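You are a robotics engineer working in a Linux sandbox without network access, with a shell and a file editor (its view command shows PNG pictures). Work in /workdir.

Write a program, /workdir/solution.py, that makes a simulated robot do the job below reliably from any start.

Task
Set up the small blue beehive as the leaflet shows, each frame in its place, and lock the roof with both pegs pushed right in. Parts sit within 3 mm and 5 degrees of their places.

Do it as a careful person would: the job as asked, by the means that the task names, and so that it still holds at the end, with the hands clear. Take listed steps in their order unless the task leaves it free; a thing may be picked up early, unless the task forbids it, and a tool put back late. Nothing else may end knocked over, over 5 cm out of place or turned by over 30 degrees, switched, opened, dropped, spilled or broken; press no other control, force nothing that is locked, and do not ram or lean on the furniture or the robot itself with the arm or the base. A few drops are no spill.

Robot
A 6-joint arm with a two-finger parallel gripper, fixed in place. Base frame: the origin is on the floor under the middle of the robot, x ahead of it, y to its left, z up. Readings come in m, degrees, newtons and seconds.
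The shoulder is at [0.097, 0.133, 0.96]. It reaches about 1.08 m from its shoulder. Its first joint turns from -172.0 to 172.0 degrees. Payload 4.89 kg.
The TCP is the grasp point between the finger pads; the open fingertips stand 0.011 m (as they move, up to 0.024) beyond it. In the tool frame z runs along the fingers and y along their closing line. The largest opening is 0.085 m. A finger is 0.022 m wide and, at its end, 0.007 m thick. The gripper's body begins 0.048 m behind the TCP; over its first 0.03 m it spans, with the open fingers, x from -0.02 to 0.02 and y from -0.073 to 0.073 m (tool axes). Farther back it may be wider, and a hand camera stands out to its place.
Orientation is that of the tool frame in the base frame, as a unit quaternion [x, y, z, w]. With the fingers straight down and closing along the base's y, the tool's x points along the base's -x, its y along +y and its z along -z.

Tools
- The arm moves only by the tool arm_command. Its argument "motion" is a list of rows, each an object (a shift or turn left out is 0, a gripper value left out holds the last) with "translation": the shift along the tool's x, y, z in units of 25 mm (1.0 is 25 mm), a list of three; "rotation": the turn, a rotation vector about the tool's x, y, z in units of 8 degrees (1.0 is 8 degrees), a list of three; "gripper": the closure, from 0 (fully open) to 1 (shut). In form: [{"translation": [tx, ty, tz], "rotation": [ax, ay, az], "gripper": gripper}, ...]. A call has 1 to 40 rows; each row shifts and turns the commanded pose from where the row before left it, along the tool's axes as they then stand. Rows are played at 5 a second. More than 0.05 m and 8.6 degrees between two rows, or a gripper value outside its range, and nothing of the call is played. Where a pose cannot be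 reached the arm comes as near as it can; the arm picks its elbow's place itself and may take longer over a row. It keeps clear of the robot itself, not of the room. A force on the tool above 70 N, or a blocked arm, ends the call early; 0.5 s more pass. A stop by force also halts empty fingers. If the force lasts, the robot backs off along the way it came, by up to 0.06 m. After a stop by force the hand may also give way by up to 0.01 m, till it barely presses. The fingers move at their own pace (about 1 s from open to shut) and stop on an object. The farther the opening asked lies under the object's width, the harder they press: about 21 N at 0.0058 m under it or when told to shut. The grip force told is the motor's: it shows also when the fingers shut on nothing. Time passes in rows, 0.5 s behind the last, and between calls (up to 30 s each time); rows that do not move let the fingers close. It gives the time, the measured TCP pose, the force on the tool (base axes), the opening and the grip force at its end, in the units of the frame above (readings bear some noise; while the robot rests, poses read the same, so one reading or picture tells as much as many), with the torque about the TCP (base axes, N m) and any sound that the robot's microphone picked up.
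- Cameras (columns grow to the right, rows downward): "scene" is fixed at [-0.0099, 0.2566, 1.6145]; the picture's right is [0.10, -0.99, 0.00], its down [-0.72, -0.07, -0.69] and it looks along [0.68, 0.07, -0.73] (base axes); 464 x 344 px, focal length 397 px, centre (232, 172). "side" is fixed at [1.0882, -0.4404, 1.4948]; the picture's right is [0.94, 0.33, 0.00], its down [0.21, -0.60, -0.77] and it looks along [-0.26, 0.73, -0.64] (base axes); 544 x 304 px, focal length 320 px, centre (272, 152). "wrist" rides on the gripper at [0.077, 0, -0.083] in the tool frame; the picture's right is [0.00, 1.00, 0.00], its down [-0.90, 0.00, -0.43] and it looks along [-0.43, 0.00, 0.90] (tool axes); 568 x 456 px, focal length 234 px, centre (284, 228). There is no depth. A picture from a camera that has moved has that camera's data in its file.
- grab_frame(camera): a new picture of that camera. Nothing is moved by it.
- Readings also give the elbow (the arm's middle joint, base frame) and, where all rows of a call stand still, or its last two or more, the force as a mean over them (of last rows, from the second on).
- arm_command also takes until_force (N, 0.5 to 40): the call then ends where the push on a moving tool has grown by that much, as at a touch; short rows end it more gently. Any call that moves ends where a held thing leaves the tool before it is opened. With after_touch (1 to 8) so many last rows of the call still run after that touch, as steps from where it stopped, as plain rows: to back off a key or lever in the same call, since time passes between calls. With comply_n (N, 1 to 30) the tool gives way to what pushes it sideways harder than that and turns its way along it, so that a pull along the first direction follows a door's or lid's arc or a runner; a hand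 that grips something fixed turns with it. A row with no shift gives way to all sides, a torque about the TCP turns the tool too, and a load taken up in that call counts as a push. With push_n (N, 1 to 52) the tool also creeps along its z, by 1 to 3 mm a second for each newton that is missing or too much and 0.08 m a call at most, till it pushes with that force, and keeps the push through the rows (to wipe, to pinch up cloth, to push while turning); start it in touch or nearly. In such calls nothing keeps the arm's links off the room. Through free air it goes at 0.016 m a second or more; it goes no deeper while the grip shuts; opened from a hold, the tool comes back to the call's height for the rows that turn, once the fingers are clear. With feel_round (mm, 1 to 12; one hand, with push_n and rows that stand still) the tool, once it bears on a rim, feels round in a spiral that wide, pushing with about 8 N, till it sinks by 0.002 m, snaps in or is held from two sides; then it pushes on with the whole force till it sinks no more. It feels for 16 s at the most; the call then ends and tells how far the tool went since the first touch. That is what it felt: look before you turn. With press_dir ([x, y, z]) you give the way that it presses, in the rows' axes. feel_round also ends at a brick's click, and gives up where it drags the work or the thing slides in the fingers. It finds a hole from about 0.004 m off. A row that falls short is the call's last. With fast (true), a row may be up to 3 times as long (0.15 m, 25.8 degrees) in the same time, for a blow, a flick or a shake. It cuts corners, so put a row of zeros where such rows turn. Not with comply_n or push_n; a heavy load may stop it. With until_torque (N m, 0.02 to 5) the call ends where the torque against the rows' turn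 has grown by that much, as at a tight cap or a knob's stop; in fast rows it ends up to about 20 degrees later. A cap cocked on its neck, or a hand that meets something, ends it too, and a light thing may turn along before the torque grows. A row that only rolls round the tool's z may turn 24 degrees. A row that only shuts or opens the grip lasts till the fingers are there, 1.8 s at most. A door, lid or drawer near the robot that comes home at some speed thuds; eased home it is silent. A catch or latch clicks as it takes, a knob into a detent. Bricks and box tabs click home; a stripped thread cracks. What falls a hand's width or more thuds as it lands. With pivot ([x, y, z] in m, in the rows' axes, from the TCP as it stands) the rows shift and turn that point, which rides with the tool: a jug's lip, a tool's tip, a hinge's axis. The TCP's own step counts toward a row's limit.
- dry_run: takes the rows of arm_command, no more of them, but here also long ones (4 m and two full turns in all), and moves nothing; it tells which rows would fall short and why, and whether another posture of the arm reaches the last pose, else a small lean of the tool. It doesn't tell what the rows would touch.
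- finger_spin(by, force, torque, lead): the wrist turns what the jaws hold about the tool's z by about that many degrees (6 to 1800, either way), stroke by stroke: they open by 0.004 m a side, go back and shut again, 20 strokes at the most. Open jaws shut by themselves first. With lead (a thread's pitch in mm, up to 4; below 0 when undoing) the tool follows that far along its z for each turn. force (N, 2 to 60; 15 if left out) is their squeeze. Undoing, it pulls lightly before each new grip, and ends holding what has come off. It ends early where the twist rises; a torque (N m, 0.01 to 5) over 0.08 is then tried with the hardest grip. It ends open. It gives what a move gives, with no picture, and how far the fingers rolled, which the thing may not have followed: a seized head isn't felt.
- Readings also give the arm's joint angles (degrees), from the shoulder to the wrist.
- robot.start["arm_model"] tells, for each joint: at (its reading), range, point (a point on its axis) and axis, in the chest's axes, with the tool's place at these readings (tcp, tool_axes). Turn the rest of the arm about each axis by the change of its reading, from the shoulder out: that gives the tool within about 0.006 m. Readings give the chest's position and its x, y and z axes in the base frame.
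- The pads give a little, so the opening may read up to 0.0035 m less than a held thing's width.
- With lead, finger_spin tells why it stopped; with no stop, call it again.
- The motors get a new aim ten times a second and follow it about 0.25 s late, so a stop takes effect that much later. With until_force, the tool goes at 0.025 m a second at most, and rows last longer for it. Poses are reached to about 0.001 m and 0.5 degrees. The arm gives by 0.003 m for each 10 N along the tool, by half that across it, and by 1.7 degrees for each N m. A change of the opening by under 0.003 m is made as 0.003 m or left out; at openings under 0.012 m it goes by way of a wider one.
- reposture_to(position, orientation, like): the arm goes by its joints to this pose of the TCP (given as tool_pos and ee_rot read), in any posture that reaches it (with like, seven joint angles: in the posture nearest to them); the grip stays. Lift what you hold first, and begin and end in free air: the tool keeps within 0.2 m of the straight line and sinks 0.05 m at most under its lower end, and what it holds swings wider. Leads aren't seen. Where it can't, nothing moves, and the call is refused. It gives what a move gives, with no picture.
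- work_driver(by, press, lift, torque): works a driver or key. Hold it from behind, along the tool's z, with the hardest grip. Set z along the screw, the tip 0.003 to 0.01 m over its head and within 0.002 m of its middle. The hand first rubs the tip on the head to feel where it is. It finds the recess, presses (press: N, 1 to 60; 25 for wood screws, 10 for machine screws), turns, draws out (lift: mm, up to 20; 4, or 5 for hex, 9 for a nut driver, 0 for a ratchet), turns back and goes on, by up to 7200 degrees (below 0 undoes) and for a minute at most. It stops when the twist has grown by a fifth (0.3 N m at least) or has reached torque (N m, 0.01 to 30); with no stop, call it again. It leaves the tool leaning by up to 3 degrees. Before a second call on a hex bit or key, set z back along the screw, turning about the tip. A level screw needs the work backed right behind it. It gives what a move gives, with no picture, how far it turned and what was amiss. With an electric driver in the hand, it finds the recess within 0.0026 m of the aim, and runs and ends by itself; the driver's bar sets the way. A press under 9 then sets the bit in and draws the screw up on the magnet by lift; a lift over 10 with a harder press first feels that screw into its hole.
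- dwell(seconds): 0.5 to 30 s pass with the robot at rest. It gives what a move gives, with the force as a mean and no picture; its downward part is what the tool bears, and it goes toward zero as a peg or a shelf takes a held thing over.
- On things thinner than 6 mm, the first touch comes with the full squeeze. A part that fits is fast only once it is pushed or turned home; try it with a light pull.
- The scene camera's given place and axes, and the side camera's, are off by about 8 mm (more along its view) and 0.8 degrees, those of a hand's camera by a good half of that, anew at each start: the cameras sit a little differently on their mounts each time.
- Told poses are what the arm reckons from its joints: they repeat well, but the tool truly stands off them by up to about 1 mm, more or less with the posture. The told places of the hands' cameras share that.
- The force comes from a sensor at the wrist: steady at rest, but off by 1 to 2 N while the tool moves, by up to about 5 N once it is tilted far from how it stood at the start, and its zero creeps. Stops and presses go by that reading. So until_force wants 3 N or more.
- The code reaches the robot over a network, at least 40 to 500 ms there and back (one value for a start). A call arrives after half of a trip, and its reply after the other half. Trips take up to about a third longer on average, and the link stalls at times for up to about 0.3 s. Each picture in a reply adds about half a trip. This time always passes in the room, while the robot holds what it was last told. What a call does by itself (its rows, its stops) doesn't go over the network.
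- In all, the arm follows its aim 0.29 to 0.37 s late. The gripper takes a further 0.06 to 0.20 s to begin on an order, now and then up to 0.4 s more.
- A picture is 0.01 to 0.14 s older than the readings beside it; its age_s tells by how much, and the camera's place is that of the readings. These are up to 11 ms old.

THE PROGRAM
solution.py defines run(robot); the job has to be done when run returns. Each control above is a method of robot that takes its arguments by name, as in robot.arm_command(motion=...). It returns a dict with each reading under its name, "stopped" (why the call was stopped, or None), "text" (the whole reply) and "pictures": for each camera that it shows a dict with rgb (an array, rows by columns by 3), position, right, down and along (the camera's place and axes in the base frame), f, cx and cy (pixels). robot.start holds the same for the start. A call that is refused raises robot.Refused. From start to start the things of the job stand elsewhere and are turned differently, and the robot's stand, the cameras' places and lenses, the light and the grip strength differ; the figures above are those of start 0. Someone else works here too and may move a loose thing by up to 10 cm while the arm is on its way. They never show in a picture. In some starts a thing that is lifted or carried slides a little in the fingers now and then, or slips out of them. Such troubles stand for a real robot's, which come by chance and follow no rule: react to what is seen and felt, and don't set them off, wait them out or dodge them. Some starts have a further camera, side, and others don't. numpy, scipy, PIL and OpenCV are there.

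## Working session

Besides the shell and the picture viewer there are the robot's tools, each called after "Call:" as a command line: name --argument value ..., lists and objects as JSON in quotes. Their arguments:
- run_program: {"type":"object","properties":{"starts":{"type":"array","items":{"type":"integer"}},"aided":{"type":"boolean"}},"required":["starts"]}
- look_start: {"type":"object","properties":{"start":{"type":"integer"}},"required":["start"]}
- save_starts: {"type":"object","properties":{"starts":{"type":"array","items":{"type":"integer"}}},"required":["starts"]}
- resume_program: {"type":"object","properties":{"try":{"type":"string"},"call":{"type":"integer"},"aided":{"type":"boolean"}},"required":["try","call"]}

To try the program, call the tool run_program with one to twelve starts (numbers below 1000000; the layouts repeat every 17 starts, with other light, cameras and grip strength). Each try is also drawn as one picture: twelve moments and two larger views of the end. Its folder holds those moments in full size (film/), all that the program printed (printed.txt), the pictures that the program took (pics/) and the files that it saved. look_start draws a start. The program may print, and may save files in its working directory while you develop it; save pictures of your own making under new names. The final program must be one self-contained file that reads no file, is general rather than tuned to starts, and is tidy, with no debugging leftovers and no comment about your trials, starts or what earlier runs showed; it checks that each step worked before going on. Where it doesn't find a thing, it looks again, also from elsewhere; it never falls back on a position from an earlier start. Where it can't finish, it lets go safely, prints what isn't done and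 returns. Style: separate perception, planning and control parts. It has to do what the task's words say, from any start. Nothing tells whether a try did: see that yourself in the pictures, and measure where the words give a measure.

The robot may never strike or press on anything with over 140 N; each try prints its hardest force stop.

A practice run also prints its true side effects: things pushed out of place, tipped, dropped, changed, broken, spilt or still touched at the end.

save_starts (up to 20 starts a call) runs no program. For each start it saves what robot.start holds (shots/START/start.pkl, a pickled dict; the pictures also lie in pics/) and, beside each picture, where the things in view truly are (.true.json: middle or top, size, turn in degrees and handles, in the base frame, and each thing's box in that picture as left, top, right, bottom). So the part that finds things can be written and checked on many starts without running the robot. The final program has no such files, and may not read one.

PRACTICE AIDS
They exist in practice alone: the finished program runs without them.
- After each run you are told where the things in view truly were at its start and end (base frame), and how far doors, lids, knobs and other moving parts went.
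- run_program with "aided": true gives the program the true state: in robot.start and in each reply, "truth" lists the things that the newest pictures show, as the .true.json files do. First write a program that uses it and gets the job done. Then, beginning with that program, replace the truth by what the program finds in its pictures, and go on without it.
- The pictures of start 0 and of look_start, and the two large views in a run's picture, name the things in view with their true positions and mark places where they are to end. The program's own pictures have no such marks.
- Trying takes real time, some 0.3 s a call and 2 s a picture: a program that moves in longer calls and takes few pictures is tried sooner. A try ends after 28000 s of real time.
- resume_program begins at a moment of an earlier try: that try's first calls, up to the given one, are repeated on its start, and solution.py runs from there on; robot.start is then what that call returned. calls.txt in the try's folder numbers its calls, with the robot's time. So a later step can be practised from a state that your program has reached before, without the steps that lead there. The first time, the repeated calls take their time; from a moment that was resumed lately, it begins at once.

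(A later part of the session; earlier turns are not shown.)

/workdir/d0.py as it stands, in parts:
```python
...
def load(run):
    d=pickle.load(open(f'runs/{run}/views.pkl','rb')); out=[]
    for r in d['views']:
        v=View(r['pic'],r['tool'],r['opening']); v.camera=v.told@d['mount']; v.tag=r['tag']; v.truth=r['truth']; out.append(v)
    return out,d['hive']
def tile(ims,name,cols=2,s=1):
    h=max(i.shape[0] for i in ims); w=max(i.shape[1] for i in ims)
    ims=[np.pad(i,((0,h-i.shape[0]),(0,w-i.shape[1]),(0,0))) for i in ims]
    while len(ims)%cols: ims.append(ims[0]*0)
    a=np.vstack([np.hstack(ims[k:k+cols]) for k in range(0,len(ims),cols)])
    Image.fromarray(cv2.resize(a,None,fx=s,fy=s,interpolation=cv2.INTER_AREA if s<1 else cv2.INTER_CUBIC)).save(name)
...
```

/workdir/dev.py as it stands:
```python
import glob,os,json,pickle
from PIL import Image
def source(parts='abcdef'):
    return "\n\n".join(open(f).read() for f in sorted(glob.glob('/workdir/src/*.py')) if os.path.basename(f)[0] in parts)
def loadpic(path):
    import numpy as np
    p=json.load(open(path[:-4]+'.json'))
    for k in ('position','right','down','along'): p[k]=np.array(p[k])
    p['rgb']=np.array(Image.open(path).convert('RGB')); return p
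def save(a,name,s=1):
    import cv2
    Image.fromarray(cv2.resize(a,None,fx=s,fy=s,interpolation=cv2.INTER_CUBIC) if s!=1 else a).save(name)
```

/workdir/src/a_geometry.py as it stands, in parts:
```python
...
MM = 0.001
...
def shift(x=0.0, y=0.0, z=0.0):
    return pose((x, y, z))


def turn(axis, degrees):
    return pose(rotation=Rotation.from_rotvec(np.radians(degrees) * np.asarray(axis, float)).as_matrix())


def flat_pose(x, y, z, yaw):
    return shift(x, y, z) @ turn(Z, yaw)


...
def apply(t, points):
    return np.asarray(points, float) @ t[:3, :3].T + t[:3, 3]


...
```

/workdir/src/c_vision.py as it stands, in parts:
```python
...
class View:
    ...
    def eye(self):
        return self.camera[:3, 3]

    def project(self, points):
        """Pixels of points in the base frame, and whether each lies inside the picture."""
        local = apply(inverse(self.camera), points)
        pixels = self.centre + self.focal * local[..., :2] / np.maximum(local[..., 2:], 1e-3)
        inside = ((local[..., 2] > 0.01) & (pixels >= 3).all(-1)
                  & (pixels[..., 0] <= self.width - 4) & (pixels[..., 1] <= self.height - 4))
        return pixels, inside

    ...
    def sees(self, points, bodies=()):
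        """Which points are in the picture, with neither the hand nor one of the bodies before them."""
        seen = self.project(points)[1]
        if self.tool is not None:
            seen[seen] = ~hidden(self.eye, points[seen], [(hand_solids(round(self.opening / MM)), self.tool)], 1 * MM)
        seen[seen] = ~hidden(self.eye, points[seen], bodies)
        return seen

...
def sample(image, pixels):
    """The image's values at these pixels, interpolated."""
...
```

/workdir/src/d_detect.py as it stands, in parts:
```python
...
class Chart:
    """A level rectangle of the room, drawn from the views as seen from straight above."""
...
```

View /workdir/v/o.png

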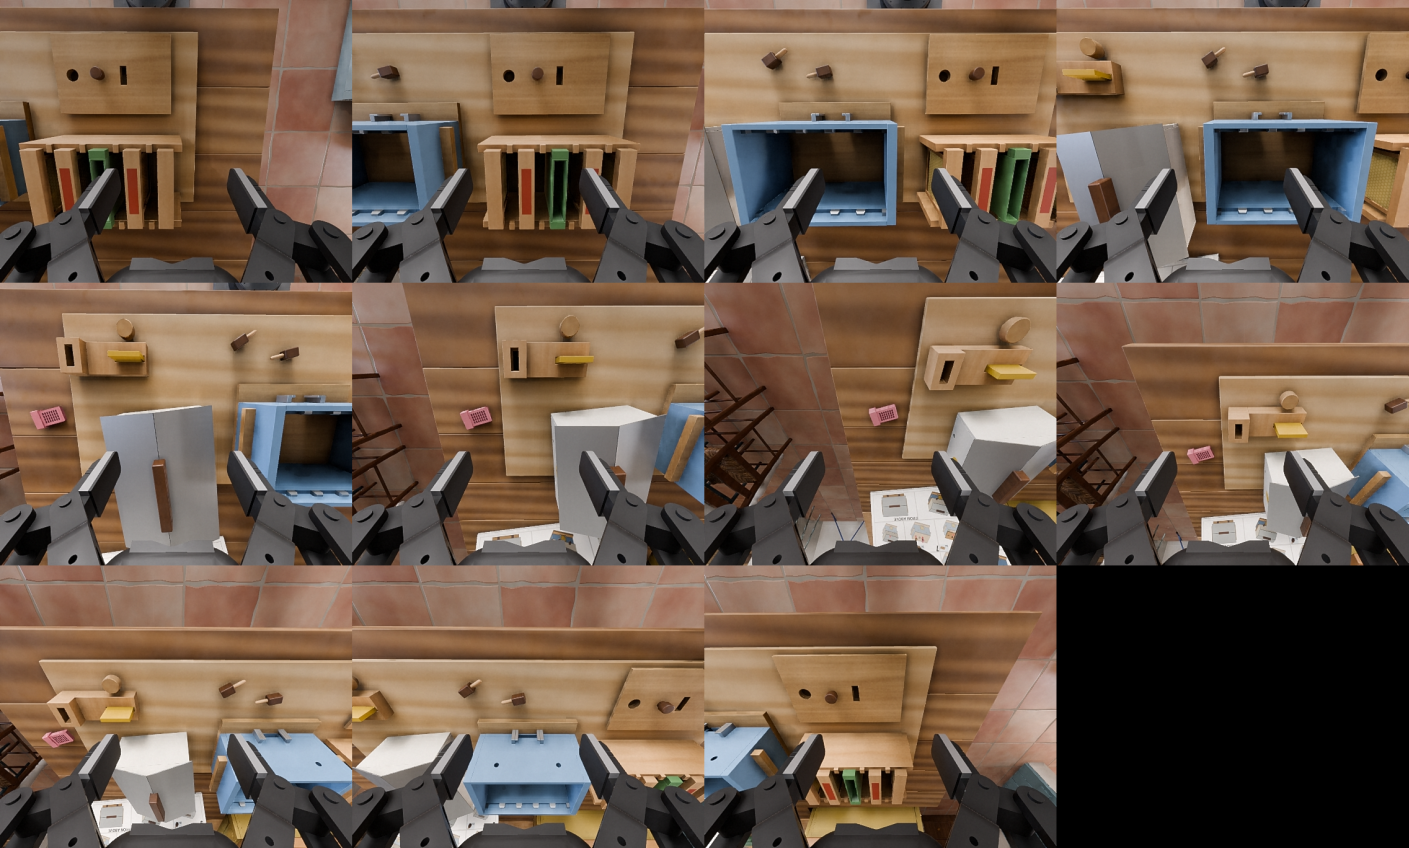

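```bash
cd /workdir && cat >> d0.py <<'EOF'
RUNS=[f'009_start{k}' for k in (0,2,3,5,6,9,11,14,16)]
NAMES={'red-marked honey frame':'honey','pale wax frame':'wax','frame feeder':'feeder','entrance gate':'gate','crown board':'crown','queen cage':'cage','cork bung':'cork','hive roof':'roof','roof peg':'peg','hive body':'hive'}
def truth_pose(o):
    n=NAMES.get(o['name']); c=flat_pose(*o['centre'],o['yaw'])
    if n in('honey','wax','feeder'): return c@shift(z=0.0425)
    if n=='gate': return c@shift(z=-0.026)
    if n=='crown': return c@shift(z=-0.0145)
    if n=='cage': return c@turn(Y,o['tilt'])@shift(z=-0.027)
    if n=='cork': return c@shift(z=-0.0115)
    if n=='roof': return c@shift(z=-0.059)
    if n=='peg': return c@shift(y=0.0015)
    if n=='hive': return c@shift(0,0.0165,-0.058)
def truths(vs):
    d={}
    for v in vs:
        for o in v.truth or []:
            if o['name'] in NAMES: d[(o['name'],tuple(o['centre']))]=o
    return [(NAMES[o['name']],truth_pose(o),o) for o in d.values()]
EOF
cat > d1.py <<'EOF'
from d0 import *
P={'honey':[(0,y,0) for y in(-25,0,25)],'wax':[(0,y,0) for y in(-25,0,25)],'feeder':[(0,y,0) for y in(-53,53)],'gate':[(x,0,52) for x in(-15,0,15)],'crown':[(23,0,29)],'cage':[(0,y,54) for y in(-10,0,10)],'cork':[(0,0,23),(5,5,23)],'roof':[(x,y,89) for x in(-80,80) for y in(-40,40)],'peg':[(0,-12,8),(0,-8,8)],'hive':[(96,0,116),(-96,0,116)]}
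out={}
for run in RUNS+[f'008_start{k}' for k in (1,4,7,8,12,13,15)]:
    vs,H=load(run); T=truths(vs); sv=[v for v in vs if v.tag=='survey']
    def col(pts):
        c=[]
        for v in sv:
            px,ok=v.project(pts); ok&=v.sees(pts)
            if ok.any() and np.linalg.norm(v.eye[:2]-pts[0,:2])<0.2: c+=list(sample(v.rgb,px[ok]))
        return np.median(c,0) if c else np.full(3,np.nan)
    for n,t,o in T:
        pts=np.array(P[n],float)*MM
        if n=='cage' and o['tilt']>40: pts=np.array([(0,y,48) for y in(-10,0,10)])*MM
        out.setdefault(n,[]).append(col(apply(t,pts)))
    out.setdefault('board',[]).append(col(apply(H,MM*np.array([(x,-205,0) for x in range(-50,300,30)]))))
    out.setdefault('table',[]).append(col(apply(H,MM*np.array([(x,-240,-12) for x in range(-50,300,30)]))))
for n,l in out.items():
    l=np.array(l); l=l[~np.isnan(l[:,0])]; s=l.sum(1)+30
    f=np.c_[l.mean(1),(l[:,0]-l[:,1])/s*100,(l[:,1]-l[:,2])/s*100]
    print(f'{n:7s}',len(l),'lum',np.percentile(f[:,0],(0,50,100)),'r-g',np.percentile(f[:,1],(0,10,50,90,100)),'g-b',np.percentile(f[:,2],(0,10,50,90,100)))
EOF
python d1.py
```

```text
honey   32 lum [50.   75.17 93.  ] r-g [31.91 34.29 37.7  40.75 45.97] g-b [ 5.92  7.01 10.   13.07 14.44]
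wax     32 lum [ 92.   128.75 151.33] r-g [ 7.52  7.7  10.8  13.03 14.05] g-b [ 7.72  8.38  9.94 11.73 12.58]
feeder  16 lum [ 60.33  86.   109.67] r-g [-13.38 -12.33 -10.03  -9.    -8.65] g-b [13.29 14.27 15.59 17.29 18.96]
gate    11 lum [108.33 134.5  151.5 ] r-g [ 7.38  8.27  9.08 12.39 12.71] g-b [15.5  17.27 21.22 26.06 26.41]
crown   10 lum [54.   62.17 72.67] r-g [10.48 11.18 14.65 16.21 16.34] g-b [6.05 6.15 7.85 8.8  9.15]
cage    13 lum [134.83 165.   177.83] r-g [ 9.96 10.15 11.81 15.33 16.95] g-b [-2.09 -1.53 -0.92 -0.34  0.  ]
cork    11 lum [ 97.   123.83 160.33] r-g [ 0.68  7.72  9.81 12.48 12.93] g-b [ 0.2   8.88 10.05 11.87 12.62]
roof    12 lum [107.67 133.17 166.33] r-g [-1.17 -1.07  1.1   2.03  2.23] g-b [-1.22 -0.61  0.31  1.22  1.36]
peg     21 lum [47.5  65.83 92.33] r-g [ 8.81 10.26 12.97 16.05 17.1 ] g-b [3.58 4.73 6.86 8.45 8.64]
hive    16 lum [101.67 128.5  152.33] r-g [-8.71 -7.33 -5.62 -4.75 -3.54] g-b [-8.12 -7.81 -5.88 -4.91 -4.62]
board   16 lum [ 42.33 139.83 180.67] r-g [ 3.2   3.89  7.1  17.63 18.79] g-b [ 4.63  4.67  6.2  14.05 15.31]
table   16 lum [ 39.17 101.92 143.  ] r-g [ 7.51  8.52 12.66 17.04 18.64] g-b [ 5.93  6.49  8.13 13.51 14.75]
```

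```bash
cd /workdir && cat > d2.py <<'EOF'
from d0 import *
ims=[]
for run in RUNS:
    vs,H=load(run); sv=[v for v in vs if v.tag.startswith('survey')]
    t=time.time(); c=Chart(sv,H@shift(0.03,-0.06,0.016),(1.1,0.5),1.5*MM); print(run,time.time()-t)
    ims.append(c.rgb[::-1].clip(0,255).astype(np.uint8))
tile(ims,'v/o.png',3,0.65)
EOF
python d2.py
```

```text
009_start0 0.3092966079711914
009_start2 0.25490379333496094
009_start3 0.2614305019378662
009_start5 0.25968170166015625
009_start6 0.2591671943664551
009_start9 0.2650144100189209
009_start11 0.2615187168121338
009_start14 0.2706727981567383
009_start16 0.2709832191467285
```

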